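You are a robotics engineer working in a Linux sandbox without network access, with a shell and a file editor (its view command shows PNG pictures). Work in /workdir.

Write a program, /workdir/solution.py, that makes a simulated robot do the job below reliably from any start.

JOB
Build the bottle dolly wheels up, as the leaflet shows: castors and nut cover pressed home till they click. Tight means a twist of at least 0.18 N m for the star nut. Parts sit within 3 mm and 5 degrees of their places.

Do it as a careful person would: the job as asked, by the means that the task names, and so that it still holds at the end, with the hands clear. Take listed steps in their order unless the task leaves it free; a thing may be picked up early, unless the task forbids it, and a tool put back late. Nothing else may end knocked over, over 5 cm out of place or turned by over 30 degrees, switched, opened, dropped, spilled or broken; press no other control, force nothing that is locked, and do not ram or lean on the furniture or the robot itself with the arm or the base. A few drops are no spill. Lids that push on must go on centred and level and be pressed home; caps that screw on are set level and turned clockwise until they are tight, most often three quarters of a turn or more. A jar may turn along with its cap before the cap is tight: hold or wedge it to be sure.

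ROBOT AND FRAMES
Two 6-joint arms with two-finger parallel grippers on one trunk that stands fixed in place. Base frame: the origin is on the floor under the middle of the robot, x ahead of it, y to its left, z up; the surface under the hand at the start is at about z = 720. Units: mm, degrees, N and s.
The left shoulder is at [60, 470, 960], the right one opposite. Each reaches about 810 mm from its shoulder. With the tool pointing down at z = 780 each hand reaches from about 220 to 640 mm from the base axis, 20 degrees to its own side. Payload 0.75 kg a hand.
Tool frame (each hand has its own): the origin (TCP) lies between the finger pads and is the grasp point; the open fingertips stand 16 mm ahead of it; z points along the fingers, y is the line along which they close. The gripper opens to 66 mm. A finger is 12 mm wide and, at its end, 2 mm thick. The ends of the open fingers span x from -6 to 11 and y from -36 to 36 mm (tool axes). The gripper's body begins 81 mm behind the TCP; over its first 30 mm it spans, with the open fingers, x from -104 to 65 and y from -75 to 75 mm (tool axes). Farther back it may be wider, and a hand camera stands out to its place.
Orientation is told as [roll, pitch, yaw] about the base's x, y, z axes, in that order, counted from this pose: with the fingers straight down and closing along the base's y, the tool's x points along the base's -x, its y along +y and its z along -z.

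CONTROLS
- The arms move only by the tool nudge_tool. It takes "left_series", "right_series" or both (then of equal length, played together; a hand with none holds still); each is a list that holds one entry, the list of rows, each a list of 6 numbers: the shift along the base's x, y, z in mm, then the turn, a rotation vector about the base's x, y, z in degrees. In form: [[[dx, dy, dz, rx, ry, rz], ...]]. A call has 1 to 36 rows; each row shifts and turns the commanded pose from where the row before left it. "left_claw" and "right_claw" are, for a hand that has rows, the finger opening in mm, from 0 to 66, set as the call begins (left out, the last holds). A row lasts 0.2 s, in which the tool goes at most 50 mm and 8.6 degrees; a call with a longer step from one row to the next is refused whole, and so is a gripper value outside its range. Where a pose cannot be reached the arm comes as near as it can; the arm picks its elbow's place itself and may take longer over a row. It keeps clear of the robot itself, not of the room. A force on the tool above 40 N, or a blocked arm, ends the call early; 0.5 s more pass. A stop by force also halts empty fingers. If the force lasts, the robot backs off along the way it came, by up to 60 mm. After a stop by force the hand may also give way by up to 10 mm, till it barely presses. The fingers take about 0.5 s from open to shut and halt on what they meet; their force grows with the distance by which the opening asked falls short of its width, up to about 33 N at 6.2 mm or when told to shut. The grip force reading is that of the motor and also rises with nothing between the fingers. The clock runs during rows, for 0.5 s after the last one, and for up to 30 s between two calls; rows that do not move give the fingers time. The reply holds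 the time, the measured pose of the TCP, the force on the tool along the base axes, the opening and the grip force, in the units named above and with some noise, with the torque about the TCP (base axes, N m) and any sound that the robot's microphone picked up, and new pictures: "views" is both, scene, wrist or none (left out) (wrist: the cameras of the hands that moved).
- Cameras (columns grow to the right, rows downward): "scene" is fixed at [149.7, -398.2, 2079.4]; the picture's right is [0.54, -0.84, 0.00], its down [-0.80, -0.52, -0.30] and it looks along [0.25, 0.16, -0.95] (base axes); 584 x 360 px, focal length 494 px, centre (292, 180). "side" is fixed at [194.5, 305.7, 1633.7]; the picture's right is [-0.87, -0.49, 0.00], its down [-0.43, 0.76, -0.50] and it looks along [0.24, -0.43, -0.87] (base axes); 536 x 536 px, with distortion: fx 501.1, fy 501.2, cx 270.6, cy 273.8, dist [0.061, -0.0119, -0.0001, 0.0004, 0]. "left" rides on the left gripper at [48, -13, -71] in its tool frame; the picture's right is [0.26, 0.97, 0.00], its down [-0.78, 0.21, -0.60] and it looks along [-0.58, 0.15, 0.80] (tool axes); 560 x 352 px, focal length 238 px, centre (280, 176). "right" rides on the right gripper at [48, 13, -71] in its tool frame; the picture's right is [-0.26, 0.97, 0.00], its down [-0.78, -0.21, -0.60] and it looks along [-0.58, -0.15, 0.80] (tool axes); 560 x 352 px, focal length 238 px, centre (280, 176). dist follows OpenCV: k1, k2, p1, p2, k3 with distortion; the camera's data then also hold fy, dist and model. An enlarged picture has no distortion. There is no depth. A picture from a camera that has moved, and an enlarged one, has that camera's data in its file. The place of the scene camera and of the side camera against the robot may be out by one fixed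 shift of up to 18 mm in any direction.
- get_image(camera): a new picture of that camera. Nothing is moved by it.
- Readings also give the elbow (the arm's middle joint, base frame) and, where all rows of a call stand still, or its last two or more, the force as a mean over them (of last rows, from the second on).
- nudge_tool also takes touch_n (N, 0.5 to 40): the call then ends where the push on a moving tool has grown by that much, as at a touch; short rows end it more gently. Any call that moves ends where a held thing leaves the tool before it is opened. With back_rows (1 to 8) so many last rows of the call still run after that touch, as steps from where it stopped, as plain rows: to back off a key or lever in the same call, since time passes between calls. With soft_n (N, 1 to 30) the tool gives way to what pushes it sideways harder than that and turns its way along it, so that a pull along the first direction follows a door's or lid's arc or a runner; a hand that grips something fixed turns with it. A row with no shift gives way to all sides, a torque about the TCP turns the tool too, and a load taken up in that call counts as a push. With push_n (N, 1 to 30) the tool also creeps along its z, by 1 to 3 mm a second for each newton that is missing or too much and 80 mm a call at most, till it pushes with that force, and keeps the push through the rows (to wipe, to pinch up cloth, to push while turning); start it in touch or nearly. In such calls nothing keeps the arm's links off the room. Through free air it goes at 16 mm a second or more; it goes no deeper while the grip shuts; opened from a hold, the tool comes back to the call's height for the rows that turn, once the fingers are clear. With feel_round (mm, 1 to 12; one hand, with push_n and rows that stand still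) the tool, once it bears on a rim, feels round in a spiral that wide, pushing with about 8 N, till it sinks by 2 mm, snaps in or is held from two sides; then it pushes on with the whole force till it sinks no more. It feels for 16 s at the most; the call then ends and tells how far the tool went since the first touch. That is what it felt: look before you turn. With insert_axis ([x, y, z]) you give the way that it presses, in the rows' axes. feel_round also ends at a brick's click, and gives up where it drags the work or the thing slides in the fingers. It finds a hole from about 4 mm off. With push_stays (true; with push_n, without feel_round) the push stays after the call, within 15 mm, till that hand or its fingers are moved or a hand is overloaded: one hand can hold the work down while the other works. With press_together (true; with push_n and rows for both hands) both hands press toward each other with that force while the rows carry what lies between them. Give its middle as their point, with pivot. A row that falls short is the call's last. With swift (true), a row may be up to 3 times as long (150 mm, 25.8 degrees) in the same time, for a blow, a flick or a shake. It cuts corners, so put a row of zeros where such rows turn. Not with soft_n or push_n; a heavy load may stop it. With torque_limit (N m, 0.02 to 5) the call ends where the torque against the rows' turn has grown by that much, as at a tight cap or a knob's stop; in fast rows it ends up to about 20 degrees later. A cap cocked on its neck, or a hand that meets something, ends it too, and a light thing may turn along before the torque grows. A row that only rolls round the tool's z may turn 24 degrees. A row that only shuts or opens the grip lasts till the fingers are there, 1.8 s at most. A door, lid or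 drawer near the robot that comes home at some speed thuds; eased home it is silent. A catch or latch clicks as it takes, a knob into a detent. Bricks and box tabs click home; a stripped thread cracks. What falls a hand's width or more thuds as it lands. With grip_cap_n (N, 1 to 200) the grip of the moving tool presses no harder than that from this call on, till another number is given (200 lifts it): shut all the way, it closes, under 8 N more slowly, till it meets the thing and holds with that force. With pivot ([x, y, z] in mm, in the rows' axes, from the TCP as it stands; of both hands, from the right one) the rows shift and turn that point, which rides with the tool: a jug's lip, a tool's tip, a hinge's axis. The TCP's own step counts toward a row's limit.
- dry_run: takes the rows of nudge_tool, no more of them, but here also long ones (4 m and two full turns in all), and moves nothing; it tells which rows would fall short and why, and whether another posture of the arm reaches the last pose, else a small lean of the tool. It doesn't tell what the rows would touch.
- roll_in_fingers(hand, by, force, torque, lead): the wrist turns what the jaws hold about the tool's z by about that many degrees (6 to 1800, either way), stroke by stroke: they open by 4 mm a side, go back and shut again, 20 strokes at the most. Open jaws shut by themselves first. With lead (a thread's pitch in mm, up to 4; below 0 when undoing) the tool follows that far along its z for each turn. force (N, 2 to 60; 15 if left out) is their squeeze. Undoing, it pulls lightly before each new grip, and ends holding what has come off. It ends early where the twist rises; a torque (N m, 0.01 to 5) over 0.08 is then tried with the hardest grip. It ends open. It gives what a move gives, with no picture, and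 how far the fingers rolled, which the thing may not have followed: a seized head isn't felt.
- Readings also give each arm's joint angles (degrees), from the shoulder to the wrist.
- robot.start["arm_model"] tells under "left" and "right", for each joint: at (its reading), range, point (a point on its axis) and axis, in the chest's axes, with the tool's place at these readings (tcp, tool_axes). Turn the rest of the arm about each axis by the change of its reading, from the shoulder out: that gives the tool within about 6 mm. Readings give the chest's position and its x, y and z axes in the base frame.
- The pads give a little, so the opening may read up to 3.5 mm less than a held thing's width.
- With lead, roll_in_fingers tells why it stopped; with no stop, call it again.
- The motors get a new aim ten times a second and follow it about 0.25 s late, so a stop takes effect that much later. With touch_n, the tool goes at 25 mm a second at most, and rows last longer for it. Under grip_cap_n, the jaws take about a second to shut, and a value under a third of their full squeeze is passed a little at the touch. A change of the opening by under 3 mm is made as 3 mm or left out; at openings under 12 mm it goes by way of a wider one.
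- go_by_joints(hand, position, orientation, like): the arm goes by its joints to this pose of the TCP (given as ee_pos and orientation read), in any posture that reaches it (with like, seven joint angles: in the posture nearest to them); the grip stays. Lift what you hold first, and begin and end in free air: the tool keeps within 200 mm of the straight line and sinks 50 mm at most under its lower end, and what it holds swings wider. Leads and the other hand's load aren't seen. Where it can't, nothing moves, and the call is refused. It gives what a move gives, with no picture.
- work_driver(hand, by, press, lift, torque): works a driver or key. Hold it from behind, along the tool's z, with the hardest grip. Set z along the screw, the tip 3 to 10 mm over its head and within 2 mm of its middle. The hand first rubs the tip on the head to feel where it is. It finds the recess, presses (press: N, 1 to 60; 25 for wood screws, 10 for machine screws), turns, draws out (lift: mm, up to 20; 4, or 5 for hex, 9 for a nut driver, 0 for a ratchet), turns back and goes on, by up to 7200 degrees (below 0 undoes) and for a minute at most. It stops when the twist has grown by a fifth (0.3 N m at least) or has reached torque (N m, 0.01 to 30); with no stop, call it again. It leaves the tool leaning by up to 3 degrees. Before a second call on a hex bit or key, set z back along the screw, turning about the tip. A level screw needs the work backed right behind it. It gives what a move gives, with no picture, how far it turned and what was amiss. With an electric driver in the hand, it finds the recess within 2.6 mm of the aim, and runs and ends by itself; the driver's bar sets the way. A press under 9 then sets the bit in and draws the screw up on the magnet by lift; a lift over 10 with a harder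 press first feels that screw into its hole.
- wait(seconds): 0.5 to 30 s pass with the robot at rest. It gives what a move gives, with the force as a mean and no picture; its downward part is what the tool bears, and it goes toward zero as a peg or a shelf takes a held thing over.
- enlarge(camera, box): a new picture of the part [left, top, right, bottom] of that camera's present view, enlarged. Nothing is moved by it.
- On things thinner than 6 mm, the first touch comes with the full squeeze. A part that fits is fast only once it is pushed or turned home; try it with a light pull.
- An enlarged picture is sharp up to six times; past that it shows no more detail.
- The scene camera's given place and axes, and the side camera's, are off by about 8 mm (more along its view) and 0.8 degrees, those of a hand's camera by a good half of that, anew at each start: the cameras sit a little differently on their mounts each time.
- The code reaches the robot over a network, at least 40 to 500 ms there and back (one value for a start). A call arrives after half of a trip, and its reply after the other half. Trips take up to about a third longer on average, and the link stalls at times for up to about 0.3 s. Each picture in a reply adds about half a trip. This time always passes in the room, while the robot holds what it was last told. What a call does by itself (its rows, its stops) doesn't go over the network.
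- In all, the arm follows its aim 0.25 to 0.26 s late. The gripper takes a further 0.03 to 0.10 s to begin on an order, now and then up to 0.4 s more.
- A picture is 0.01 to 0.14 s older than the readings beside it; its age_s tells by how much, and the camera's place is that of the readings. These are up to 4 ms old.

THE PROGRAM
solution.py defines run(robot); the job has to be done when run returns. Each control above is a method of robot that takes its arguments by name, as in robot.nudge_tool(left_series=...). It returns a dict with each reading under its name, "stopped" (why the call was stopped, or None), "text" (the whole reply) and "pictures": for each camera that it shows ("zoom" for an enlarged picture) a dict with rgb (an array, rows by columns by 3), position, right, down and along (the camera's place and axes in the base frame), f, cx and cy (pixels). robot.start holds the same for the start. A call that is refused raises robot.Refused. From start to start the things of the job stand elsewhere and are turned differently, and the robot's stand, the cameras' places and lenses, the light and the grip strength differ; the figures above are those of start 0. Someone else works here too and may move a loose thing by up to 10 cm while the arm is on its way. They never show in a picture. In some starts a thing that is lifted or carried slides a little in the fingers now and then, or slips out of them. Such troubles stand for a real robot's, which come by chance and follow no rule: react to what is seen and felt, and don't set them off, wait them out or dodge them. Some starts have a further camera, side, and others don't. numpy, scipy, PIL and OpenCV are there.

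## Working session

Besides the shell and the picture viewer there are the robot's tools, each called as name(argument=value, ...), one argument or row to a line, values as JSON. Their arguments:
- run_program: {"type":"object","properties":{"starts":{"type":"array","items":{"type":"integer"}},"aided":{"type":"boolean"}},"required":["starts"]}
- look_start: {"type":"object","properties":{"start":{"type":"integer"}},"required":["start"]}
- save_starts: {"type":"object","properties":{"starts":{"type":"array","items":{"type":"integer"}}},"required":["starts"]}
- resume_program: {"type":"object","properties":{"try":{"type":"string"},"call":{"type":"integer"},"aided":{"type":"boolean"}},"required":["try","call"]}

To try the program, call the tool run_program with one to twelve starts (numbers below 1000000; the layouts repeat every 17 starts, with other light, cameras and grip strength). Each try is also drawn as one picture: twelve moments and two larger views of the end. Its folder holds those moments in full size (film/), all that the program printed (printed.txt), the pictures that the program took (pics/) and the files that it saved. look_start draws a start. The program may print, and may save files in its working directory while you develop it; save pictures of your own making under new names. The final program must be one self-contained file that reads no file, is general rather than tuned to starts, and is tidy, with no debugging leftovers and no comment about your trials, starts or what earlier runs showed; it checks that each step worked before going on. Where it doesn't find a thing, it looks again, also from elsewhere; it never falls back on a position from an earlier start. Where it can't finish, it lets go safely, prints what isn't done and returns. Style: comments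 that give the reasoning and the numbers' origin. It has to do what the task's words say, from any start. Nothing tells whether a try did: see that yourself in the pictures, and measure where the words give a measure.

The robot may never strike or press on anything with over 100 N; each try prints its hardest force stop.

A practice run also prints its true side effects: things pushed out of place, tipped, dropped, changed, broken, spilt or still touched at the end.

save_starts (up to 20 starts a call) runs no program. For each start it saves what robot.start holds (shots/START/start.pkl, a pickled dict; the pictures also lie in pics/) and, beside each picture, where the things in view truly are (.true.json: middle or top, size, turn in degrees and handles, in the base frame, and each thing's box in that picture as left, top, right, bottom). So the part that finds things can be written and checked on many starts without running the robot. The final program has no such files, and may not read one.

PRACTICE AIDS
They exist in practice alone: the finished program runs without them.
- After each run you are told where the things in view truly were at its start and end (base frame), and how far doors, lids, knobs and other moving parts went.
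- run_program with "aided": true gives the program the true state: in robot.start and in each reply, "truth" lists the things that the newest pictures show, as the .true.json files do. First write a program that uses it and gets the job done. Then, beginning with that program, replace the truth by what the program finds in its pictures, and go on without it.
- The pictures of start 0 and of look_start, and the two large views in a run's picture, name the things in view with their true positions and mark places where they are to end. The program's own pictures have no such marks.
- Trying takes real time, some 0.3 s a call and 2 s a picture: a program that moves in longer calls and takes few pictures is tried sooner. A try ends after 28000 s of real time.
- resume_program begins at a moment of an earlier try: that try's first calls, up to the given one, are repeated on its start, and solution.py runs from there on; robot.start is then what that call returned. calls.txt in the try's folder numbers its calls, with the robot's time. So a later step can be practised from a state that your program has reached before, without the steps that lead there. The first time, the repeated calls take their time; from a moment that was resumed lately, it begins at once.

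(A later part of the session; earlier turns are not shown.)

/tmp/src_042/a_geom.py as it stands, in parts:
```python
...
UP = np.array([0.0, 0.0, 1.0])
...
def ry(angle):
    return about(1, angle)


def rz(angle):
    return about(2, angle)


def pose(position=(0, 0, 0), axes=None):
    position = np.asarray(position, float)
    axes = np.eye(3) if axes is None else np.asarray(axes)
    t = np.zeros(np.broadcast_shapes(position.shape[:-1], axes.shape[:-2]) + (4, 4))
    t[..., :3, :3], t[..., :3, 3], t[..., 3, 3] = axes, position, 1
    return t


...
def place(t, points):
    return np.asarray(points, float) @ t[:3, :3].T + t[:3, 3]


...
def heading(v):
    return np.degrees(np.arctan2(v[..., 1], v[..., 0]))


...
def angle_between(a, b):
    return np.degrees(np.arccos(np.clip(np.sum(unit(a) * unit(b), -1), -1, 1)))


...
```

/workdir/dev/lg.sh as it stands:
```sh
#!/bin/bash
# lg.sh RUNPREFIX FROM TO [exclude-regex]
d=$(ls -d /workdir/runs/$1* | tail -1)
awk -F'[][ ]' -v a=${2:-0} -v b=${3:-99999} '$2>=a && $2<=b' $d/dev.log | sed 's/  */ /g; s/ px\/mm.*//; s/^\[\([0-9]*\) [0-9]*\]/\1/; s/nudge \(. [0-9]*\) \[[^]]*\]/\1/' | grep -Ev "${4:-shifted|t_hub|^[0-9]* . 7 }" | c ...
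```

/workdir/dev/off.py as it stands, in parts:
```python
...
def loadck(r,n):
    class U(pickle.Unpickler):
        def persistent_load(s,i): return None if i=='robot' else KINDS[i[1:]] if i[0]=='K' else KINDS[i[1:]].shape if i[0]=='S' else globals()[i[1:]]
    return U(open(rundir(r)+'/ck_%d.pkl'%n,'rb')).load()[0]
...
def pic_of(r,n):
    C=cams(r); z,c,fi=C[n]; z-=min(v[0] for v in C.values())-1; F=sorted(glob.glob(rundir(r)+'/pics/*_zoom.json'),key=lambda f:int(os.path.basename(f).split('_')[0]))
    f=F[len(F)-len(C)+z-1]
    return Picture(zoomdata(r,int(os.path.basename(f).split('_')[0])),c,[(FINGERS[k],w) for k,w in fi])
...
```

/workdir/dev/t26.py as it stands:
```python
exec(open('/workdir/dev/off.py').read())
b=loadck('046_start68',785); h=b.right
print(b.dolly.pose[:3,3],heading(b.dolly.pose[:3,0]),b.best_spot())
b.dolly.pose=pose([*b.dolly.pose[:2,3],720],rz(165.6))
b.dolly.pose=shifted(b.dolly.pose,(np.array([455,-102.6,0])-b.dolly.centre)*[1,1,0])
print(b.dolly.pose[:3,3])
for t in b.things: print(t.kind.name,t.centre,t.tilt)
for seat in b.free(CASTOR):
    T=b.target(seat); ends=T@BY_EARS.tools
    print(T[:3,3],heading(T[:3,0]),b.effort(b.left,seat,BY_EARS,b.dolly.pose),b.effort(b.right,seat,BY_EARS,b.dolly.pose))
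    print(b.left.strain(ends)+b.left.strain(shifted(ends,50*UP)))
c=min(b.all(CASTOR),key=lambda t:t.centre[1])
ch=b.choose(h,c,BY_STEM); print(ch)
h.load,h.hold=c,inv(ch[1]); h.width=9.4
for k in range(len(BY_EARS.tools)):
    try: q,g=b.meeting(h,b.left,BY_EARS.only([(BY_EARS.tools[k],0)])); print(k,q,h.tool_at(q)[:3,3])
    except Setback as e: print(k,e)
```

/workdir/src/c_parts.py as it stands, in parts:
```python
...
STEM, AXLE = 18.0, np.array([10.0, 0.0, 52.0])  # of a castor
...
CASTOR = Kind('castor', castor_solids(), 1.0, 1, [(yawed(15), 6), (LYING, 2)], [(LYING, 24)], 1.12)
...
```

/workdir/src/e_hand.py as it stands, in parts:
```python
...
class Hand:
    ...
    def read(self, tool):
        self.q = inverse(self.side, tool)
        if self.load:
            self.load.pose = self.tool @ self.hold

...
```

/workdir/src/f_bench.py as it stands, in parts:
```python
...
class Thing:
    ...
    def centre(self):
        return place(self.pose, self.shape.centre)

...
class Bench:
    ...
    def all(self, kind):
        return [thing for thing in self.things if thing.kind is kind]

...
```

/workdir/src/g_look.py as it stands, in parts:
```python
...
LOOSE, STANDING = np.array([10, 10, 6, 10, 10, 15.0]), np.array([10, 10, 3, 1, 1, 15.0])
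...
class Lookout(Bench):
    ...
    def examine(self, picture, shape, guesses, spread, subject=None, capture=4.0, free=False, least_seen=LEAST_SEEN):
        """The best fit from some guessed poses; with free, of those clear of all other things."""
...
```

```bash
cd /workdir; cat dev/off.py; cat dev/t27.py; cat dev/t28.py; cat dev/mock.py; time python3 dev/hd7.py castor
```

```text
import os,sys,glob,json
_cwd=os.getcwd(); os.chdir('/tmp')
exec(''.join(open(f).read() for f in sorted(glob.glob('/workdir/src/*.py')))+open('/workdir/dev/hooks.py').read())
os.chdir(_cwd)
def rundir(r): return sorted(glob.glob('/workdir/runs/%s*'%r))[-1]
def zoomdata(r,n):
    d=json.load(open(rundir(r)+'/pics/%03d_zoom.json'%n)); d['rgb']=cv2.imread(rundir(r)+'/pics/%03d_zoom.png'%n)[...,::-1].copy(); return d
def loadck(r,n):
    class U(pickle.Unpickler):
        def persistent_load(s,i): return None if i=='robot' else KINDS[i[1:]] if i[0]=='K' else KINDS[i[1:]].shape if i[0]=='S' else globals()[i[1:]]
    return U(open(rundir(r)+'/ck_%d.pkl'%n,'rb')).load()[0]
def sheet(ims,cols,fn='/workdir/view/a.png',sc=1):
    if sc!=1: ims=[cv2.resize(i,None,fx=sc,fy=sc,interpolation=cv2.INTER_AREA if sc<1 else cv2.INTER_CUBIC) for i in ims]
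    H=max(i.shape[0] for i in ims); W=max(i.shape[1] for i in ims)
    M=np.zeros(((len(ims)+cols-1)//cols*H,cols*W,3),np.uint8)
    for k,im in enumerate(ims): M[k//cols*H:k//cols*H+im.shape[0],k%cols*W:k%cols*W+im.shape[1]]=im
    cv2.imwrite(fn,M[...,::-1])
def cams(r):
    out={}
    with open(rundir(r)+'/cams.pkl','rb') as f:
        while True:
            try: n,z,c,fi=pickle.load(f); out[n]=(z,c,fi)
            except EOFError: return out
def pic_of(r,n):
    C=cams(r); z,c,fi=C[n]; z-=min(v[0] for v in C.values())-1; F=sorted(glob.glob(rundir(r)+'/pics/*_zoom.json'),key=lambda f:int(os.path.basename(f).split('_')[0]))
    f=F[len(F)-len(C)+z-1]
    return Picture(zoomdata(r,int(os.path.basename(f).split('_')[0])),c,[(FINGERS[k],w) for k,w in fi])
def wire(pic,shape,T,im,col=(0,255,0)):
    for u in pic.project(place(T,shape.points[shape.visible_edges(place(inv(T),pic.pose[:3,3]))])):
        if abs(u).max()<5000: cv2.circle(im,tuple(np.round(u*16).astype(int)),12,col,-1,cv2.LINE_AA,4)
    return im
exec(open('/workdir/dev/t26.py').read().split('for seat in')[0].replace('for t in b.things: print(t.kind.name,t.centre,t.tilt)',''))
p=pic_of('046_start68',810); z,cam,fi=cams('046_start68')[810]; tool=fi[0][1].copy(); tool[:3,3]=(fi[0][1][:3,3]+fi[1][1][:3,3])/2
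c=min(b.all(CASTOR),key=lambda t:t.centre[1])
best=None
for roll in range(0,360,30):
  for sg in (90,-90):
    R=rz(roll)@rx(sg); g=pose(np.array([521.6,-562.1,773.8])-R@CASTOR.shape.centre,R)
    s=fit(p,CASTOR.shape,g,LOOSE,capture=6)
    if best is None or s.score>best.score: best=s
print(best.edges,place(best.pose,CASTOR.shape.centre),best.pose[:3,:3])
h.load,h.hold=c,inv(tool)@best.pose; h.width=9.4; print(inv(h.hold))
h.q=h.joints(tool); c.pose=best.pose
for k in range(len(BY_EARS.tools)):
    try: q,g=b.meeting(h,b.left,BY_EARS.only([(BY_EARS.tools[k],0)])); print(k,q,h.tool_at(q)[:3,3])
    except Setback as e: print(k,e)
    T=BY_EARS.tools[k]; G=inv(h.hold)
    pts=np.vstack([place(w,s.skin) for s,w in h.fingers(T,28)+[(PALM,T)]])
    print('  gaps',[round(s.distance(place(inv(w),pts),30),1) for s,w in h.fingers(G,9.4)+[(PALM,G)]])
exec(open('/workdir/dev/t27.py').read().split('for k in range(len(BY_EARS')[0])
import time
self,giver,taker=b,h,b.left
grips=BY_EARS
turns = Rotation.random(4000, random_state=0).as_matrix()
easy = np.argsort(grips.costs)[:3]; print(easy)
pointing = np.array([inv(giver.hold)[:3, 2], grips.tools[easy[0], :3, 2]])
turns = turns[((turns @ pointing.T)[:, 2] < -0.35).all(1)]
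places = box(range(270, 480, 50), range(-160, 161, 40), range(810, 980, 40))
poses = pose(places[:, None], turns).reshape(-1, 4, 4)
tools = poses @ inv(giver.hold)
costs = giver.strain(tools) + giver.strain(backed(tools, 45)) + (poses[:, 2, 3] - TABLE) / 120
poses, tools, costs = (column[np.isfinite(costs)] for column in (poses, tools, costs))
takes = poses[:, None] @ grips.tools[easy]
costs = costs[:, None] + grips.costs[easy] + taker.strain(takes) + taker.strain(backed(takes, 70))
print(len(turns),np.isfinite(costs).sum())
t0=time.time()
for n,(k, j) in enumerate(zip(*np.unravel_index(cheapest(costs, 3000), costs.shape))):
    if n%75: continue
    q, after = giver.joints(tools[k]), giver.body(giver.joints(tools[k])) + giver.fingers(tools[k])
    print(n,costs[k,j].round(2),poses[k,:3,3],q,'%.0f %.0f %.0f'%(self.room(giver, q),self.room(taker, taker.joints(takes[k, j]), grips.opening),self.clear_at(taker, takes[k, j], [grips.opening, grips.girth], [giver.load], after)))
print(time.time()-t0)
# ideal-world smoke test of the planning: python3 dev/mock.py RUN CK
exec(open('/workdir/dev/off.py').read())
import traceback
class Ref(Exception): pass
class Mock:
    Refused=Ref
    def __init__(s,b): s.b=b; s.n=0; s.rows=0; s.start={}
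    def nudge_tool(s,**kw):
        side='left' if 'left_series' in kw else 'right'; h=getattr(s.b,side); rows=np.array(kw[side+'_series'][0])
        assert np.isfinite(rows).all() and len(rows)<=36 and np.linalg.norm(rows[:,:3],axis=1).max()<=50 and np.linalg.norm(rows[:,3:],axis=1).max()<=8.6,rows
        s.n+=1; s.rows+=len(rows); _S['n']+=1
        if not hasattr(h,'cmd'): h.cmd=forward(side,h.aim)
        for r in rows: h.cmd=moved(h.cmd,r,np.zeros(3))
        a=inverse(side,h.cmd); q=a+sag(a); q=a+sag(q); t=forward(side,q)
        w=kw.get(side+'_claw',h.width)
        if w==0: w=s.girth
        return {side+'_ee_pos':t[:3,3]-h.bias,side+'_orientation':Rotation.from_matrix(t[:3,:3]@DOWN_AXES).as_euler('xyz',degrees=True),side+'_grip_width':w,side+'_wrist_force':[0,0,0],side+'_moment':[0,0,0]}
def mock(b):
    m=Mock(b); b.robot=b.left.robot=b.right.robot=m
    for h in(b.left,b.right): h.clicked=False; h.bias=np.zeros(3)
    for t in b.things: t.source=t.pose; t.failed=[]; t.stray=False
    for s in b.seats: s.give=0
    return m
PLAY[:]=1e-3
_fo=Hand.follow
def fo(self,*a,**k):
    _fo(self,*a,**k); self.cmd=forward(self.side,self.aim)
Hand.follow=fo
_co=Handler.close_on
def co(self,hand,thing,grips,grip): self.robot.girth=grips.girth; return _co(self,hand,thing,grips,grip)
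Handler.close_on=co
Lookout.locate=lambda *a,**k:True
Lookout.locate_neighbours=lambda *a:None
Handler.measure_hold=lambda *a:True
Builder.track=lambda *a:Sighting(pose(),1,1,1,1)
Surveyor.calibrate=lambda *a:None
Job.take_stock=lambda *a:None
def bo(self,hand,seat,grip):
    hand.press([self.target(seat,hand.tool@inv(grip))@grip],0); hand.clicked=True
Job.bear_on=bo
def tw(self,hand,seat,span,push):
    self.tw=getattr(self,'tw',0)+1
    hand.press([turned(hand.tool,-a*UP,self.target(seat)[:3,3]) for a in np.linspace(0,span,30)],0); return self.tw>3
Job.twist=tw
def _persist1(self,step,*a):
    for k in range(3):
        try: return step(*a)
        except Setback:
            if k==2: raise
_pe=_persist1
checkpoint=lambda *a:None
EV=[]
def L(*a):
    if a[0] in('SETBACK','STEP') or a[0]=='>' and a[1] in('swing_dolly','bring_nearer','hand_over','move','drag'): EV.append(' '.join(map(str,a)).replace('STEP add ','').replace('> ',''))
def world(lay):
    seed,lay=divmod(lay,100)
    d=rundir(('040' if lay in(1,12,13,14,15,16) else '039')+'_start%d'%(34+lay))
    n=max(int(f.split('_')[-1][:-4]) for f in glob.glob(d+'/ck_*.pkl'))
    b=loadck(os.path.basename(d),n); b.left.calibrated=b.right.calibrated=True; b.first_x=b.dolly.source[0,3]
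    for t in b.all(NUT): t.pose=pose([*t.centre[:2]-[4*(t.tilt>90),0],724])
    if seed:
        g=np.random.default_rng(seed*100+lay); W=turned(pose([*g.uniform(-10,10,2),0]),[0,0,g.uniform(-1.5,1.5)],[400,0,0]); b.wall=W@b.wall
        for t in b.things:
            t.pose=W@t.pose
            if t.kind is CASTOR and t.tilt>30: t.pose=moved(t.pose,np.r_[g.uniform(-2,2,2),0,0,0,g.uniform(-4,4)],t.shape.centre)
            if t.kind is HUB: t.pose=t.pose@pose(axes=rz(g.uniform(0,72)))
    return b,mock(b)
def play(b): [b.persist(b.add,kind,k+1) for kind,count in PARTS.items() for k in range(count)]
def short(ev):
    out=[]
    for e in ev:
        e=re.sub(r' \d+s cpu \d+s','',e).replace('SETBACK the ','!').replace(' hand finds no grip on the',' nogrip').replace('castor ','c').replace('arm ','a').replace('clamp plate 1','P').replace('star nut 1','N').replace('nut cover 1','C').replace('hand_over right','HO').replace('swing_dolly','sw').replace('bring_nearer left','BN')
        if not(e.startswith('!') and e in out[-3:]): out.append(e)
    return ' '.join(out)[:400]
if __name__=='__main__' and not globals().get('LIB'):
    for lay in map(int,sys.argv[1:]):
        b,m=world(lay); EV.clear(); t0=time.time(); err=''
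        try: play(b)
        except Exception as e: err='FAIL '+repr(e)+' '+'>'.join(f.name for f in traceback.extract_tb(e.__traceback__) if f.name not in('g','_persist','persist','add','play','<module>','_enter'))
        print(lay,m.n,'calls %.0fs:'%(time.time()-t0),short(EV),err,flush=True)
0 68 545 5 mean [ 3.8  0.2 43.   0.6  0.3  0.6] med step [0.3 0.1 0.1 0.1 0.4 0. ] max [0.8 0.3 0.2] e 0.69 0.68 old 0.68
1 68 576 5 mean [ 2.8  0.1 41.7  1.  -0.2  0.1] med step [0.1 0.1 0.1 0.1 0.1 0.1] max [0.7 0.2 0.1] e 0.69 0.68 old 0.68
2 68 610 14 mean [ 1.2  0.5 44.3  0.3 -6.9  0.1] med step [0.1 0.  0.  0.  0.1 0. ] max [0.9 0.1 3.3] e 0.69 0.69 old 0.67
4 70 555 5 mean [ 2.4 -0.2 42.5  0.2  0.8 -0.2] med step [0.  0.  0.  0.1 0.1 0. ] max [0.2 0.1 0.1] e 0.71 0.70 old 0.69
5 70 587 6 mean [-0.9 -0.1 43.6  0.1  0.3 -0.2] med step [0.1 0.1 0.1 0.  0.1 0.2] max [0.3 0.1 0.1] e 0.70 0.68 old 0.68
6 70 639 4 mean [ 4.7 -0.4 41.6  0.7  0.1  0.1] med step [0.1 0.1 0.  0.1 0.2 0.1] max [0.3 0.1 0.1] e 0.71 0.69 old 0.69
8 70 681 3 mean [ 1.6  0.6 43.7 -0.1 -1.6  0.1] med step [0.1 0.1 0.  0.1 0.1 0.1] max [0.1 0.1 0. ] e 0.66 0.64 old 0.72
11 70 758 5 mean [ 3.9  0.7 42.5 -0.3  0.  -0.2] med step [0.1 0.  0.  0.  0.1 0.1] max [0.1 0.1 0.1] e 0.70 0.68 old 0.69
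12 72 523 5 mean [ 2.8  0.7 42.7 -0.4  0.4 -0.2] med step [0. 0. 0. 0. 0. 0.] max [0.2 0.1 0.1] e 0.74 0.73 old 0.73
13 72 556 5 mean [ 1.5  0.4 42.8  0.2 10.8 -0.3] med step [0.1 0.  0.  0.  0.1 0.1] max [0.6 0.1 0. ] e 0.70 0.69 old 0.70
15 72 601 14 mean [ 3.3 -0.2 42.  -0.1 -0.3 -0.5] med step [0.  0.1 0.  0.1 0.  0. ] max [0.1 0.1 0. ] e 0.76 0.74 old 0.52
17 72 720 13 mean [ 6.9  0.5 44.8  0.   4.  -0.4] med step [0.1 0.  0.  0.  0.1 0. ] max [1.5 0.2 2.7] e 0.73 0.72 old 0.72
19 72 799 14 mean [ 5.   0.4 44.7 -1.1  0.1 -0.1] med step [0.1 0.  0.  0.  0.1 0. ] max [0.1 0.1 0.1] e 0.75 0.73 old 0.56
21 72 1014 4 mean [13.1 -1.4 41.5  2.1  6.6  0.2] med step [0.1 0.1 0.  0.1 0.1 0.1] max [0.1 0.1 0.1] e 0.74 0.73 old 0.49
22 73 1573 14 mean [-1.1  0.4 43.8 -0.3 -1.4 -0.4] med step [0.1 0.  0.  0.  0.1 0. ] max [0.3 0.1 0.1] e 0.71 0.70 old 0.70
23 73 1812 3 mean [ 9.9  0.8 43.  -1.3  5.  -0.3] med step [0.1 0.1 0.1 0.1 0.1 0. ] max [0.1 0.1 0.1] e 0.72 0.71 old 0.71
24 74 469 5 mean [ 4.  -0.4 43.  -0.1  2.6  0.2] med step [0.1 0.  0.  0.  0.2 0.1] max [0.2 0.1 0. ] e 0.70 0.69 old 0.68
25 74 500 5 mean [ 0.  -0.7 43.6  0.3 -0.2 -0.3] med step [0.5 0.1 0.1 0.1 0.6 0.1] max [1.  0.2 0.1] e 0.68 0.67 old 0.66
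26 74 531 4 mean [ 7.4 -0.2 42.  -0.5  0.5  0.2] med step [0.  0.  0.  0.1 0.  0. ] max [0.  0.1 0.1] e 0.70 0.69 old 0.69
30 74 614 3 mean [ 3.4 -0.  43.1  0.4 -0.1  0.1] med step [0.  0.  0.  0.  0.  0.1] max [0.1 0.  0. ] e 0.75 0.75 old 0.75
32 74 692 4 mean [ 3.6  0.8 42.5 -0.9 -0.8 -0.3] med step [0.2 0.1 0.  0.  0.2 0. ] max [0.3 0.2 0. ] e 0.70 0.68 old 0.69
33 75 522 8 mean [ 4.7 -0.2 43.6  0.1  1.1  0.1] med step [0.1 0.  0.  0.  0.1 0.1] max [0.2 0.1 0.1] e 0.71 0.68 old 0.68
34 75 572 6 mean [ 8.6 -0.4 50.8  0.5  7.6 -0. ] med step [0.7 0.2 0.2 0.3 1.  0.2] max [3.  0.2 4. ] e 0.67 0.66 old 0.66
35 75 608 13 mean [ 3.3 -0.3 42.1  0.1 -1.1  0.3] med step [0.2 0.1 0.1 0.1 0.2 0.1] max [2.3 0.1 0.4] e 0.67 0.66 old 0.66
36 75 696 6 mean [10.9 -0.1 40.9  0.1  1.   0.2] med step [0.1 0.  0.  0.1 0.1 0.1] max [0.1 0.1 0.1] e 0.70 0.68 old 0.67
38 75 747 5 mean [ 3.3  0.4 47.4 -0.4  2.7 -1. ] med step [0. 0. 0. 0. 0. 0.] max [0.3 0.2 0.1] e 0.71 0.70 old 0.70
39 76 464 5 mean [ 4.  -0.1 42.5 -0.   0.5  0. ] med step [0.1 0.  0.  0.  0.2 0. ] max [0.4 0.2 0.1] e 0.73 0.71 old 0.71
40 76 513 4 mean [11.8 -0.  41.7 -0.   1.9  0.4] med step [0.5 0.1 0.1 0.2 0.6 0.1] max [0.6 0.2 0.1] e 0.69 0.67 old 0.67
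41 76 542 4 mean [ 8.6 -0.1 45.3  0.1  1.3  0.3] med step [0.1 0.1 0.  0.1 0.1 0.1] max [0.1 0.1 0.1] e 0.68 0.65 old 0.65
42 76 586 14 mean [ 8.   0.  42.8 -0.2 -1.4  0.2] med step [0.1 0.  0.  0.  0.1 0. ] max [0.3 0.1 0. ] e 0.74 0.70 old 0.70
43 76 675 14 mean [ -3.4  -0.1  42.7   0.  -10.4  -0.1] med step [0.1 0.  0.  0.  0.1 0.1] max [0.7 0.3 0.1] e 0.73 0.72 old 0.71
44 77 664 4 mean [20.6 -0.6 37.2  0.9 -1.7 -0.3] med step [0.1 0.  0.1 0.  0.2 0. ] max [0.2 0.1 0.2] e 0.69 0.68 old 0.60
45 77 695 4 mean [ 8.5  0.  41.8 -0.1  1.4  0.5] med step [0.1 0.1 0.  0.1 0.1 0. ] max [0.2 0.1 0.1] e 0.68 0.67 old 0.67
46 77 724 4 mean [ 7.8 -0.1 43.   0.1  1.9  0.5] med step [0.1 0.  0.1 0.1 0.2 0.1] max [0.3 0.1 0.1] e 0.64 0.63 old 0.60
47 77 769 14 mean [ 0.8 -0.  42.1 -0.3  1.6  0.1] med step [0.3 0.  0.  0.  0.3 0.1] max [0.5 0.1 0.1] e 0.69 0.68 old 0.68
49 77 872 14 mean [-7.6  0.1 43.5  0.1 -1.  -0.2] med step [0.1 0.  0.  0.1 0.1 0. ] max [2.4 0.2 0.4] e 0.72 0.70 old 0.52
50 79 516 14 mean [ 2.   0.1 42.8  0.3 -0.2  0.2] med step [0.1 0.  0.  0.  0.1 0. ] max [0.5 0.1 0.1] e 0.71 0.69 old 0.70
51 79 953 4 mean [ 4.9  0.6 42.2 -0.6 -1.   0.3] med step [0.1 0.1 0.  0.1 0.2 0. ] max [0.2 0.1 0.1] e 0.72 0.69 old 0.69
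52 79 982 4 mean [-3.5  0.4 43.4 -0.2  0.5 -0.1] med step [0.1 0.1 0.  0.1 0.  0. ] max [0.1 0.1 0. ] e 0.74 0.72 old 0.73
53 79 1038 6 mean [ -5.3   0.1  43.3   0.3 -40.1   0.1] med step [0.  0.1 0.  0.  0.  0. ] max [0.1 0.1 0.1] e 0.72 0.69 old 0.54
54 81 464 5 mean [ 8.3 -0.2 42.1 -0.1 -2.7  0.4] med step [0.2 0.1 0.1 0.1 0.2 0.1] max [0.2 0.1 0.1] e 0.70 0.69 old 0.69
55 81 495 5 mean [-5.9 -0.4 42.9  0.4 -0.1 -0.2] med step [0.5 0.2 0.1 0.2 0.6 0. ] max [1.3 0.5 0.2] e 0.70 0.70 old 0.69
57 81 540 3 mean [ 1.3 -0.1 43.5  0.4  0.1 -0. ] med step [0.1 0.  0.  0.  0.1 0. ] max [0.1 0.  0. ] e 0.78 0.78 old 0.78
60 81 610 3 mean [ 6.5 -0.3 43.2  0.8  4.   0.5] med step [0.1 0.  0.  0.  0.1 0.1] max [0.2 0.  0. ] e 0.72 0.71 old 0.71
62 81 685 3 mean [ 0.5  1.2 44.6 -1.9  0.3 -0.2] med step [0.  0.1 0.  0.1 0.1 0. ] max [0.1 0.1 0. ] e 0.73 0.72 old 0.72
63 83 546 4 mean [ 4.6 -0.1 42.9  0.2 -0.1 -0.2] med step [0.1 0.1 0.  0.1 0.1 0. ] max [0.4 0.1 0. ] e 0.69 0.68 old 0.68
64 83 572 4 mean [ 4.8  0.3 39.2 -0.6  1.1  0.3] med step [0.6 0.2 0.2 0.2 0.8 0.2] max [0.8 0.2 0.2] e 0.69 0.66 old 0.67
65 83 599 5 mean [ 6.4 -0.1 45.   0.1  1.4 -0.1] med step [0.3 0.1 0.1 0.1 0.3 0.1] max [1.7 0.2 3.2] e 0.71 0.69 old 0.69
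66 83 631 4 mean [ 5.7  0.2 39.4 -0.4  1.9  0.2] med step [0.1 0.  0.  0.  0.1 0.1] max [0.1 0.1 0.1] e 0.70 0.67 old 0.67
68 83 690 3 mean [-0.7  0.6 43.  -1.1  0.3  0.2] med step [0.3 0.2 0.  0.3 0.4 0. ] max [0.5 0.3 0.1] e 0.71 0.69 old 0.69
69 84 661 14 mean [ 2.6 -0.2 43.4  0.3  0.2  0. ] med step [0.2 0.1 0.  0.1 0.2 0. ] max [0.7 0.2 0.1] e 0.69 0.68 old 0.68
real	0m27.102s
user	0m51.762s
sys	0m0.418s
```

```bash
cd /workdir; cat src/d_vision.py
```

```text
# ---------------------------------------------------------------------------------------------
# Vision: parts are found by matching their models' edges and colours to a picture.
# ---------------------------------------------------------------------------------------------

def ramp(value, low, high):
    return np.clip((value - low) / (high - low), 0, 1)


def camera_pose(data):
    u, _, v = np.linalg.svd(np.array([data['right'], data['down'], data['along']]).T)
    return pose(data['position'], u @ v)


def sample(image, pixels):
    pixels = pixels.astype(np.float32)
    return cv2.remap(image, pixels[..., 0], pixels[..., 1], cv2.INTER_LINEAR,
                     borderMode=cv2.BORDER_REPLICATE)


class View:
    """A camera's lens and pose, and the (shape, pose) pairs that may be in the way of what is
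    looked for."""

    def __init__(self, data, camera, blockers=()):
        self.pose, self.blockers = camera, list(blockers)
        self.f, self.centre = data['f'], np.array([data['cx'], data['cy']]) - 0.5
        self.size = np.array(data['rgb'].shape[1::-1])

    def project(self, points):
        v = (points - self.pose[:3, 3]) @ self.pose[:3, :3]
        return v[..., :2] / np.maximum(v[..., 2:], 1e-3) * self.f + self.centre

    def shows(self, points):
        """Which of the points are in the frame and not hidden."""
        pixels = self.project(points)
        free = ((pixels > 3) & (pixels < self.size - 4)).all(1)
        for shape, where in self.blockers:
            back = inv(where)
            free[free] = ~shape.hides(place(back, self.pose[:3, 3]), place(back, points[free]), 0.8)
        return free

    def scale(self, point):
        """Pixels per mm at a point."""
        return self.f / max((point - self.pose[:3, 3]) @ self.pose[:3, 2], 1)


class Picture(View):
    """A view with its undistorted image. The data's white is the colour in which this camera
    sees the grey hub, once that is known."""

    def __init__(self, data, camera, blockers=()):
        super().__init__(data, camera, blockers)
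        self.rgb, self.white = data['rgb'], data.get('white')
        # On a log scale an edge is as strong in shade as in sunlight.
        self.log = cv2.GaussianBlur(np.log(self.rgb.astype(np.float32) + 25), (0, 0), 0.8)

    def smooth(self):
        return cv2.GaussianBlur(self.rgb.astype(np.float32) + 8, (0, 0), 0.8)

    def colours(self):
        """For each paint, how well each pixel suits it. Against the hub's grey, the warmth is about
        -0.35 for blue, 0.07 for the wood, 0.24 for the trays and 0.55 for yellow."""
        white, cast = (135, 0.15) if self.white is None else (self.white, 0)
        r, g, b = np.moveaxis(self.smooth / np.float32(white), 2, 0)
        warmth, gold, light = (r - b) / (r + b), (g - b) / (g + b), (r + g + b) / 3
        neutral = ramp(np.abs(warmth - 0.01) - cast, 0.15, 0.07)
        glare = 0.12 * ramp(self.smooth[..., 0], 225, 255)
        return {'yellow': ramp(gold + glare, 0.18, 0.28) * ramp(r, 0.45, 0.7),
                'blue': ramp(warmth, -0.06, -0.16),
                'brown': ramp(warmth, 0.12, 0.18) * ramp(gold, 0.27, 0.21),
                'wood': ramp(warmth, 0.0, 0.04) * ramp(warmth, 0.18, 0.12) * ramp(light, 0.3, 0.5),
                'dark': ramp(light, 0.9, 0.62) * ramp(np.abs(warmth), 0.22, 0.13),
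                'tyre': neutral * ramp(light, 0.3, 0.5) * ramp(light, 1.5, 1.2),
                'grey': neutral * ramp(light, 0.4, 0.65)}

    def skin_pixels(self, shape, where):
        """The skin samples that show, and where."""
        index = shape.visible_skin(place(inv(where), self.pose[:3, 3]))
        index = index[self.shows(place(where, shape.skin[index]))]
        return index, self.project(place(where, shape.skin[index]))

    def tint(self, shape, where):
        return np.median(sample(self.smooth, self.skin_pixels(shape, where)[1][None])[0], 0)

    def behind(self, blockers):
        """The same picture, knowing of more things in the way."""
        picture = copy.copy(self)
        picture.colours, picture.blockers = self.colours, self.blockers + list(blockers)
        return picture


def offset(a, b, centre):
    """Shift and turn, about the body's point centre, that take pose b to pose a."""
    return np.r_[place(a, centre) - place(b, centre), rotvec(a[:3, :3] @ b[:3, :3].T)]


def moved(t, step, centre):
    return shifted(turned(t, step[3:], place(t, centre)), step[:3])


class Sighting:
    """A fitted pose. edges and colour are the shares of the visible edges and surface that the
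    picture bears out, and weakest is that share among the edges of the worst direction. seen is the
    share of the edges that were in view, and information is the inverse covariance of the pose
    that the picture alone gives."""

    def __init__(self, where, edges=0.0, weakest=0.0, colour=0.0, seen=0.0, information=None):
        self.pose, self.edges, self.weakest, self.colour, self.seen = where, edges, weakest, colour, seen
        self.information = information

    @property
    def score(self):
        return (2 * self.edges + self.colour) / 3


def edge_evidence(picture, shape, where, width):
    """Searches a band along each visible model edge for steps in brightness. Returns the places of
    the steps (pixels), their strengths (0 to 1), how a change of pose moves each edge, each
    sample's length and direction in the picture, and the share of the edges in view."""
    index = shape.visible_edges(place(inv(where), picture.pose[:3, 3]))
    free = picture.shows(place(where, shape.points[index]))
    seen = shape.lengths[index][free].sum() / max(shape.lengths[index].sum(), 1e-9)
    index = index[free]
    if len(index) < 12:
        return None
    points = place(where, shape.points[index])
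    pixels = picture.project(points)
    along = (picture.project(points + 0.1 * shape.tangents[index] @ where[:3, :3].T) - pixels) * 10
    lengths, along = np.linalg.norm(along, axis=1) * shape.lengths[index], unit(along)
    across = along[:, ::-1] * [1, -1]
    reach = int(2.5 * width + 4)
    steps = np.arange(-reach, reach + 1)
    line = pixels[:, None] + steps[:, None] * across[:, None]
    profile = sum(sample(picture.log, line + k * along[:, None]) for k in (-1.5, 0, 1.5)) / 3
    slope = np.linalg.norm(profile[:, 2:] - profile[:, :-2], axis=2) / 2
    a, b, c = slope[:, :-2], slope[:, 1:-1], slope[:, 2:]
    peak = (b > a) & (b >= c)
    places = steps[2:-2] + peak * 0.5 * (a - c) / np.minimum(a - 2 * b + c, -1e-9)
    # 0.03 a pixel is over the grain; but the wider the band, the more grains would outvote an edge.
    strengths = peak * b ** 2 / (b ** 2 + 0.03 ** 2 * width ** 1.3)
    v = place(inv(picture.pose), points)
    pull = np.c_[across, -np.sum(across * v[:, :2], 1) / v[:, 2]] * picture.f / v[:, 2:]
    pull = pull @ picture.pose[:3, :3].T
    jacobian = np.c_[pull, np.radians(np.cross(points - place(where, shape.centre), pull))]
    return places, strengths, jacobian, lengths, heading(along), seen


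def colour_match(picture, shape, where):
    index, pixels = picture.skin_pixels(shape, where)
    # A face that is seen at a slant mirrors the light, so it counts for less.
    facing = np.sum(shape.skin_normals[index] * unit(place(inv(where), picture.pose[:3, 3]) - shape.skin[index]), 1)
    shares, weights = [0.0], [1e-3]
    for paint, suits in picture.colours.items():
        own = shape.skin_colours[index] == paint
        if own.any():
            shares.append(np.average(sample(suits, pixels[own][None])[0], weights=facing[own] ** 2))
            weights.append(own.sum() ** 0.5)  # small patches tell as much as they can
    return np.average(shares, weights=weights)


def fit(picture, shape, where, spread, prior=None, capture=4.0):
    """Fits a pose to the picture's edges, from at most about capture mm off. The edges pull
    first from afar and then from ever nearer. spread is the doubt about the prior pose: six
    standard deviations along and about the base's axes, or a covariance."""
    prior = where if prior is None else prior
    spread = np.asarray(spread, float)
    stiffness = np.diag(spread ** -2) if spread.ndim == 1 else np.linalg.inv(spread)
    skin = place(where, shape.skin)
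    middle = skin[np.linalg.norm(picture.project(skin) - picture.size / 2, axis=1).argmin()]
    widest = np.clip(capture * picture.scale(middle) / 1.5, 1.5, 14)
    for width in np.geomspace(widest, 1.0, 2 + int(np.log(widest) / np.log(1.7))):
        evidence = edge_evidence(picture, shape, where, width)
        if evidence is None:
            return Sighting(where)
        places, strengths, jacobian, lengths, directions, seen = evidence
        pull_back, step = stiffness @ offset(prior, where, shape.centre), np.zeros(6)
        for _ in range(6):
            votes = strengths * np.exp(-0.5 * ((places - (jacobian @ step)[:, None]) / width) ** 2)
            total = votes.sum(1)
            # Errors along an edge go together: count one measurement for every 20 pixels.
            weights = total / (total + 0.3) * lengths / 20 / (0.7 * width) ** 2
            information = jacobian.T @ (jacobian * weights[:, None])
            targets = np.sum(votes * places, 1) / (total + 1e-9)
            step = np.linalg.solve(information + stiffness, jacobian.T @ (weights * targets) + pull_back)
        where = moved(where, step, shape.centre)
    support = (strengths * np.exp(-0.5 * ((places - (jacobian @ step)[:, None]) / 1.2) ** 2)).max(1)
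    support /= shape.crispness
    bins = lengths * (np.cos(np.radians(directions - np.arange(0, 180, 30)[:, None])) ** 4 + 0.02)
    return Sighting(where, np.average(support, weights=lengths), np.min(bins @ support / bins.sum(1)),
                    colour_match(picture, shape, where), seen, information)


def castor_from_behind(picture, guesses, spread):
    """A good guess for a castor that is seen from behind. Only a few close and parallel edges then
    tell its turn about the axle, and a plain fit catches the wrong ones. So the wheel is fitted by
    itself, and the dark fork's back edge is sought round it."""
    where = max((fit(picture.behind([(FORK, guess)]), WHEEL, guess, spread) for guess in guesses),
                key=lambda sighting: sighting.score).pose
    turns = pose(AXLE, ry(np.arange(-30, 30, 0.2))) @ pose(-AXLE)
    for settled in (False, True):
        where = fit(picture, CASTOR.shape, where, spread, capture=0).pose if settled else where
        edges = np.array([place(where @ turn, box((-12,), range(-12, 13), (25,))) for turn in turns])
        # The highlights on the steel collar must not count for more than any light ground.
        light = np.minimum(sample(picture.smooth, picture.project(edges)).max(2), 1.1 * picture.white.max())
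        where = where @ turns[10 + np.convolve(light.mean(1), [1] * 10 + [0] + [-1] * 10, 'valid').argmax()]
    return where


def plan_features(picture, centre, height, half, grain):
    """The picture as seen on a level plane at this height, in cells of grain mm: eight layers
    for edges by their direction, then one for each paint."""
    ticks = np.arange(-half, half + 1) * grain
    grid = np.stack([*np.meshgrid(ticks + centre[0], ticks + centre[1], indexing='ij'),
                     np.full((len(ticks),) * 2, height)], -1)
    pixels = picture.project(grid)
    blur = max(0.3, 0.4 * grain * picture.scale(np.r_[centre[:2], height]))
    plan = sample(cv2.GaussianBlur(picture.log, (0, 0), blur), pixels)
    gx, gy = cv2.Sobel(plan, -1, 0, 1) / 8, cv2.Sobel(plan, -1, 1, 0) / 8
    energy = np.sum(gx * gx + gy * gy, 2) + 0.04 ** 2
    c, s = np.sum(gx * gx - gy * gy, 2) / energy, np.sum(2 * gx * gy, 2) / energy
    edges = [np.maximum(c * np.cos(a) + s * np.sin(a), 0) ** 2 for a in np.arange(8) * np.pi / 4]
    edges = np.array([cv2.GaussianBlur(cv2.dilate(e.astype(np.float32), None), (0, 0), 0.8) for e in edges])
    paints = [sample(cv2.GaussianBlur(p, (0, 0), blur), pixels) for p in picture.colours.values()]
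    # Print and clutter have edges in all directions, so only the excess in one direction counts.
    layers = np.concatenate([1.5 * (edges - 0.7 * edges.mean(0)), paints]).astype(np.float32)
    coarse = grid[::4, ::4]
    free = picture.shows(coarse.reshape(-1, 3)).reshape(coarse.shape[:2])
    hidden = ~np.kron(free, np.ones((4, 4), bool))[:len(ticks), :len(ticks)]
    layers[:8, hidden], layers[8:, hidden] = 0.15, 0.3
    return layers


def template(picture, shape, where, height, grain):
    """The layers, cells (from the shape's centre) and weights at which plan_features should be
    high when the shape has this pose."""
    eye, middle = picture.pose[:3, 3], place(where, shape.centre)
    edges, skin, paints, weights = shape.sketch(place(inv(where), eye))

    def on_plane(points):
        points = place(where, points)
        return (eye + (points - eye) * (height - eye[2]) / (points[:, 2:] - eye[2]) - middle)[:, :2]

    spots = on_plane(shape.points[edges])
    ways = heading(on_plane(shape.points[edges] + 0.1 * shape.tangents[edges]) - spots) + 90
    layers = np.r_[np.round(ways / 22.5) % 8, 8 + paints].astype(int)
    cells = np.round(np.vstack([spots, on_plane(shape.skin[skin])]) / grain).astype(int)
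    return layers, cells, np.r_[np.full(len(edges), 0.6 / len(edges)), 0.4 * weights].astype(np.float32)


def sweep(picture, shape, stances, centre, reach, count):
    """Tries each stance (a pose, of which the turn and height count) at every place within
    reach of centre, and returns the count best as (score, pose)."""
    grain = np.clip(shape.radius / 22, 1.0, 2.5)
    height = np.mean([place(s, shape.centre)[2] for s in stances])
    # One template serves for a tile so small that the view's direction changes by 10 degrees.
    distance = np.linalg.norm(picture.pose[:3, 3] - [*centre[:2], height])
    tiles = int(np.ceil(reach / (0.18 * distance)))
    span = int(np.ceil(reach / tiles / grain / 2)) * 2
    rim = int(2.2 * shape.radius / grain)
    half = span + rim
    i, j = (a.ravel() for a in np.meshgrid(*[np.arange(-span, span + 1, 2 if reach > 15 else 1)] * 2))
    found = []
    for tile in itertools.product((np.arange(tiles) * 2 + 1 - tiles) * reach / tiles, repeat=2):
        middle = np.r_[np.asarray(centre[:2]) + tile, height]
        corners = middle + box((-span * grain, 0, span * grain), (-span * grain, 0, span * grain), (0,))
        if not picture.shows(corners).any():
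            continue
        layers, side = plan_features(picture, middle, height, half, grain).ravel(), 2 * half + 1
        best, which, poses = np.full(len(i), -1.0), np.zeros(len(i), int), []
        for k, stance in enumerate(stances):
            poses.append(shifted(stance, [*(middle - place(stance, shape.centre))[:2], 0]))
            kinds, cells, weights = template(picture, shape, poses[-1], height, grain)
            cells = np.clip(cells, -rim, rim) + half
            scores = layers[(i * side + j)[:, None] + ((kinds * side + cells[:, 0]) * side + cells[:, 1])] @ weights
            top = scores.argmax()
            found.append((scores[top], shifted(poses[k], [i[top] * grain, j[top] * grain, 0])))
            which[scores > best], best = k, np.maximum(best, scores)
        for _ in range(count):
            top = best.argmax()
            found.append((best[top], shifted(poses[which[top]], [i[top] * grain, j[top] * grain, 0])))
            best[np.hypot(i - i[top], j - j[top]) * grain < 14] = -1
    return sorted(found, key=lambda f: -f[0])
```

```bash
cd /workdir; W=150 dev/lg.sh 046_start79 1000 1036 | cut -c1-170 | head -50; ls runs/046_start79/ck_*; ls runs | tail -15
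```

```text
1000 fit#544 castor e0.41 w0.29 c0.65 s1.00 [ 642.5 -365.9 737. ] yaw 19.1 tilt 67.2
1000 fit#545 castor e0.73 w0.67 c0.79 s0.95 [ 635.6 -366.8 736.2] yaw 18.7 tilt 72.8
1001 fit#546 tray e0.72 w0.70 c0.97 s0.30 [ 461.2 -344.7 732.2] yaw 1.7 tilt 0.0
1001 SETBACK the right hand finds no grip on the castor
1001 > move right
1001 > grasp right
1002 r 5 {'right_claw': 66.0} -> [497.4, -357.1, 831.4] F [5.1, 0.9, -2.2] M [0.01, 0.0, -0.06] w 65.9 
1003 fit#547 castor e0.30 w0.14 c0.66 s0.96 [ 503.3 -344.6 760.2] yaw -174.5 tilt 50.1
1003 fit#548 castor e0.67 w0.67 c0.85 s1.00 [ 498.5 -343. 765.3] yaw -178.2 tilt 40.1
1003 fit#549 castor e0.67 w0.65 c0.88 s1.00 [ 502.7 -343. 763.3] yaw -178.5 tilt 23.5
1003 fit#550 castor e0.67 w0.66 c0.88 s1.00 [ 500.7 -343. 764.1] yaw -178.4 tilt 31.0
1003 fit#551 castor e0.67 w0.66 c0.88 s1.00 [ 500.7 -343. 764.1] yaw -178.4 tilt 31.0
1004 fit#552 tray e0.71 w0.68 c0.97 s0.55 [ 462.7 -343. 732.3] yaw 1.4 tilt 0.3
1005 r 18 {'right_claw': 40.0} -> [487.4, -343.1, 832.7] F [4.6, 2.0, -1.6] M [0.0, 0.09, -0.11] w 40.0 
1006 fit#553 castor e0.64 w0.51 c0.94 s0.91 [ 498.9 -342.4 765.1] yaw -179.2 tilt 35.4
1006 SETBACK the castor was not where it had been
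1006 > swing_dolly
1006 > grasp right
1007 r 9 {'right_claw': 66.0} -> [403.0, -119.0, 937.8] F [-4.1, -2.9, -0.7] M [-0.01, -0.12, 0.06] w 65.9 
1008 fit#554 dolly e0.76 w0.74 c0.95 s0.75 [414.7 -72.8 761.3] yaw 162.5 tilt 0.7
1010 r 6 {'right_claw': 44.0} -> [345.3, -36.3, 801.0] F [-3.4, -6.5, 0.4] M [0.07, 0.03, 0.07] w 43.7 
1011 fit#555 dolly e0.69 w0.68 c0.92 s0.49 [414.6 -71.6 762.4] yaw 162.4 tilt 0.2
1012 lined up [ -0.92 -1.4 -23.91 0.04 0.07 0.17] step [ -0.42 -0.51 -23.94]
1013 r 4 -> [348.2, -35.5, 747.0] F [0.0, 0.5, 1.9] M [-0.01, 0.05, 0.0] w 43.7 
1014 r 1 {'right_claw': 0.0} -> [347.6, -36.0, 746.4] F [-0.4, -2.8, 3.0] M [-0.07, -0.12, 0.02] w 28.9 
1014 > slide right
1015 r 12 -> [353.5, -94.3, 745.8] F [0.5, 6.1, 1.3] M [-0.17, 0.09, -0.55] w 28.9 
1015 > let_go right
1016 r 3 -> [353.5, -94.3, 745.9] F [-0.6, -0.5, 1.4] M [-0.09, -0.02, 0.02] w 28.9 
1017 r 1 {'right_claw': 44.9} -> [353.7, -94.0, 745.9] F [0.3, 0.7, 0.3] M [-0.02, 0.06, -0.04] w 45.1 
1018 r 6 -> [352.0, -96.3, 786.8] F [-0.2, 0.9, -2.9] M [-0.02, -0.07, 0.01] w 45.1 
1019 r 10 {'right_claw': 66.0} -> [425.1, -108.1, 941.0] F [-0.6, -1.2, -2.8] M [0.01, -0.11, 0.07] w 65.9 
1020 fit#556 dolly e0.69 w0.69 c0.97 s0.82 [418.5 -62.4 762.2] yaw -144.6 tilt 0.5
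1021 > grasp right
1022 r 9 {'right_claw': 66.0} -> [525.6, -339.5, 848.6] F [-6.5, -2.4, 0.3] M [0.05, -0.05, -0.03] w 65.9 
1023 fit#557 castor e0.69 w0.68 c0.89 s1.00 [ 502.3 -342.2 763.6] yaw -178.5 tilt 26.6
1024 fit#558 tray e0.75 w0.71 c0.97 s0.39 [ 463. -343.6 729.5] yaw 1.8 tilt 0.2
1025 r 24 {'right_claw': 48.0} -> [539.6, -336.7, 821.4] F [-10.0, -1.8, 0.6] M [-0.09, -0.09, -0.05] w 48.1 
1026 fit#559 castor e0.72 w0.69 c0.91 s0.99 [ 498. -343.5 765.9] yaw -178.2 tilt 44.0
1026 SETBACK the castor was not where it had been
1026 > grasp right
1027 r 10 {'right_claw': 66.0} -> [489.2, -308.9, 841.9] F [4.8, 2.7, -1.4] M [0.01, 0.1, 0.01] w 65.9 
1028 fit#560 castor e0.71 w0.70 c0.86 s0.97 [ 498. -342.4 765.3] yaw -178.1 tilt 41.5
1029 fit#561 tray e0.75 w0.71 c0.98 s0.53 [ 462.2 -342.9 731.6] yaw 1.9 tilt 0.3
1030 r 10 {'right_claw': 48.0} -> [536.9, -338.5, 821.9] F [-10.3, -1.7, 0.4] M [-0.04, -0.08, -0.07] w 48.1 
1031 fit#562 castor e0.71 w0.68 c0.92 s0.99 [ 497.5 -343.4 766.9] yaw -178.4 tilt 48.0
1033 r 8 -> [535.9, -341.5, 810.5] F [11.6, 2.7, -2.6] M [-0.01, 0.05, -0.06] w 48.1 
1033 lined up [-27.52 0.6 -41.76 -0.17 -0.21 0.2 ] step [-27.27 -0.09 -41.93]
1034 r 8 -> [507.8, -341.3, 771.1] F [9.3, 1.0, -3.8] M [-0.01, 0.07, -0.1] w 48.1 
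1035 r 2 -> [507.0, -341.0, 769.9] F [10.0, 2.0, -2.3] M [-0.02, 0.04, -0.07] w 48.1 
runs/046_start79/ck_132.pkl
runs/046_start79/ck_167.pkl
runs/046_start79/ck_217.pkl
runs/046_start79/ck_250.pkl
runs/046_start79/ck_27.pkl
runs/046_start79/ck_304.pkl
runs/046_start79/ck_337.pkl
runs/046_start79/ck_45.pkl
runs/046_start79/ck_456.pkl
runs/046_start79/ck_506.pkl
runs/046_start79/ck_65.pkl
runs/046_start79/ck_91.pkl
runs/046_start79/ck_942.pkl
runs/046_start79/ck_97.pkl
runs/046_start79/ck_971.pkl
runs/046_start79/ck_998.pkl
045_start81
045_start83
045_start84
046_start68
046_start70
046_start72
046_start73
046_start74
046_start75
046_start76
046_start77
046_start79
046_start81
046_start83
046_start84
```

```bash
cd /workdir; cat > dev/t29.py <<'EOF'
exec(open('/workdir/dev/off.py').read())
Lookout.examine=_ex
b=loadck('046_start79',998)
c=min(b.all(CASTOR),key=lambda t:np.linalg.norm(t.centre[:2]-[500,-343]))
print(c.centre,c.tilt)
for n,ce,yaw,tilt in ((1003,[503.3,-344.6,760.2],-174.5,50),(1006,[500.7,-343,764.1],-178.4,31),(1023,[500.7,-343,764.1],-178.4,31),(1026,[502.3,-342.2,763.6],-178.5,26.6),(1031,[498,-342.4,765.3],-178.1,41.5)):
    p=pic_of('046_start79',n); p.white=b.right.lens.get('white')
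    for sg in (1,-1):
        R=rz(yaw)@ry(sg*tilt); g=pose(np.array(ce)-R@CASTOR.shape.centre,R)
        s=b.examine(p,CASTOR.shape,[g],LOOSE,c)
        print(n,sg,'e%.2f c%.2f'%(s.edges,s.colour),place(s.pose,CASTOR.shape.centre),'axle',place(s.pose,AXLE),'yaw %.1f tilt %.1f'%(heading(s.pose[:3,0]),angle_between(s.pose[:3,2],UP)))
EOF
python3 dev/t29.py
```

```text
[ 507.64 -339.45  748.5 ] 53.11985564333912
1003 1 e0.75 c0.93 [ 505.99 -342.93  762.43] axle [ 507.64 -342.96  778.42] yaw 1.5 tilt 0.6
1003 -1 e0.75 c0.93 [ 505.99 -342.94  762.44] axle [ 507.64 -342.97  778.43] yaw 1.4 tilt 0.6
1006 1 e0.51 c0.75 [ 500.4  -342.94  757.35] axle [ 499.05 -342.62  773.36] yaw 177.0 tilt 1.0
1006 -1 e0.71 c0.94 [ 506.03 -342.07  762.48] axle [ 507.3  -341.94  778.5 ] yaw 1.4 tilt 0.9
1023 1 e0.42 c0.86 [ 498.6  -342.34  761.41] axle [ 496.96 -342.2   777.4 ] yaw 178.8 tilt 0.6
1023 -1 e0.76 c0.93 [ 506.71 -342.09  762.33] axle [ 508.19 -342.06  778.33] yaw 1.3 tilt 0.1
1026 1 e0.46 c0.84 [ 504.81 -343.05  765.16] axle [ 506.58 -343.39  781.13] yaw 1.2 tilt 1.7
1026 -1 e0.75 c0.93 [ 506.44 -343.28  762.29] axle [ 507.94 -343.37  778.29] yaw 1.5 tilt 0.5
1031 1 e0.32 c0.81 [ 500.42 -342.31  765.27] axle [ 502.13 -342.44  781.25] yaw -5.3 tilt 0.8
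1031 -1 e0.70 c0.94 [ 506.63 -343.21  762.55] axle [ 508.18 -343.28  778.54] yaw 1.3 tilt 0.4
```

```bash
cd /workdir; grep -h "END cpu" runs/046_*/dev.log; for r in 73 72; do echo == $r; grep -A3 "ENTER arm.*True" runs/046_start$r/dev.log | grep -v "^--" | grep -v "> " | cut -c1-170 | head -32; grep "SEATED arm" runs/046_start$r/dev.log | cut -c1-120; done
```

```text
[817 1346] END cpu 132
[782 1279] END cpu 118
[1033 1556] END cpu 139
[1838 3126] END cpu 446
[713 1209] END cpu 101
[771 1383] END cpu 102
[797 1473] END cpu 104
[1416 2160] END cpu 228
[1177 1681] END cpu 299
[701 1084] END cpu 94
[708 1172] END cpu 92
[1336 1710] END cpu 136
== 73
[124 208] ENTER arm [-1.5  0. ] True [-1.14  0.72 10.32  0.43  1.12 -0.53]
[125 211] shifted [ 0.76 -0.45 -2.22 -0.29 -0.13  0.04]
[197 309] ENTER arm [-1.5  0. ] True [-1.35  0.61 14.1   0.3  -0.67  0.05]
[198 312] shifted [ -0.01   0.78 -12.4   -0.02   0.04   0.06]
[235 371] ENTER arm [-1.5  0. ] True [-0.86  0.01 15.8  -1.07 -0.18 -0.59]
[236 374] shifted [  0.15   0.78 -15.33   0.09  -0.1    0.01]
[324 501] ENTER arm [-1.5 -1.2] True [-1.53  0.6  11.48  0.72 -0.23 -0.16]
[325 504] shifted [ 0.71 -0.78 -9.34 -0.26 -0.12  0.09]
[362 564] ENTER arm [-1.5  0. ] True [-1.95  0.53 12.41  0.22 -0.91 -0.08]
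[363 566] shifted [  0.37   0.64 -10.42   0.03  -0.11  -0.05]
[131 217] SEATED arm False [ 0.83  0.76  8.33  1.74  0.34 -1.31]
[134 220] SEATED arm False [ 0.9   1.1   9.4   1.27  0.19 -1.21]
[153 244] SEATED arm False [ 1.39  0.12  3.88  1.26  0.13 -1.54]
[156 248] SEATED arm False [ 0.93  1.23  5.26  0.51  0.1  -1.2 ]
[175 272] SEATED arm True [ 1.06  0.42 -0.21 -1.04  0.2  -0.9 ]
[204 320] SEATED arm True [ 0.52  0.17 -0.27 -0.96  0.23 -0.76]
[242 383] SEATED arm True [ 1.1  -0.13 -0.65 -1.01  0.38 -1.46]
[331 512] SEATED arm True [ 1.31 -0.31 -0.32 -0.61 -1.19 -0.97]
[369 572] SEATED arm True [ 0.47 -0.24 -1.3  -1.03 -1.19  0.26]
== 72
[121 186] ENTER arm [-1.5  0. ] True [-0.94  0.44 13.18 -0.13  0.01  0.15]
[122 189] shifted [  0.44  -0.3  -12.46  -0.2   -0.08   0.02]
[155 233] ENTER arm [-1.5  0. ] True [-0.19  0.37 12.81 -0.42 -1.61 -0.36]
[156 235] shifted [  0.34   0.07 -11.92  -0.06  -0.01  -0.03]
[186 276] ENTER arm [-1.5  0. ] True [-0.37 -0.01 13.59  0.22 -0.39  0.03]
[187 279] shifted [  0.67  -0.12 -12.67  -0.19   0.01   0.01]
[217 320] ENTER arm [-1.5  0. ] True [-0.6  -0.07 12.77 -0.31 -1.02  0.06]
[218 323] shifted [  0.07   0.25 -12.16  -0.12  -0.01   0.05]
[304 436] ENTER arm [-1.5 -1.2] True [-1.08  0.52 12.71 -0.14 -2.97 -0.33]
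[305 439] shifted [ 2.24 -1.   -7.14 -0.53 -0.31  0.09]
[128 194] SEATED arm True [ 0.72 -0.35 -1.21 -0.58 -0.73 -0.02]
[162 243] SEATED arm True [ 0.63  0.23 -0.3   1.41 -0.61  0.33]
[193 287] SEATED arm True [ 1.49  0.05 -1.91 -0.38 -0.56  0.26]
[224 330] SEATED arm True [-0.02  0.07  0.03 -0.04 -0.26  0.27]
[311 444] SEATED arm False [ 1.86  2.04 -1.57  1.68 -4.33 -0.29]
[314 447] SEATED arm False [ 0.39  0.58  5.17 -2.07 -3.96  0.06]
[332 467] SEATED arm True [ 0.55  0.11 -1.03 -1.06  0.31 -0.91]
```

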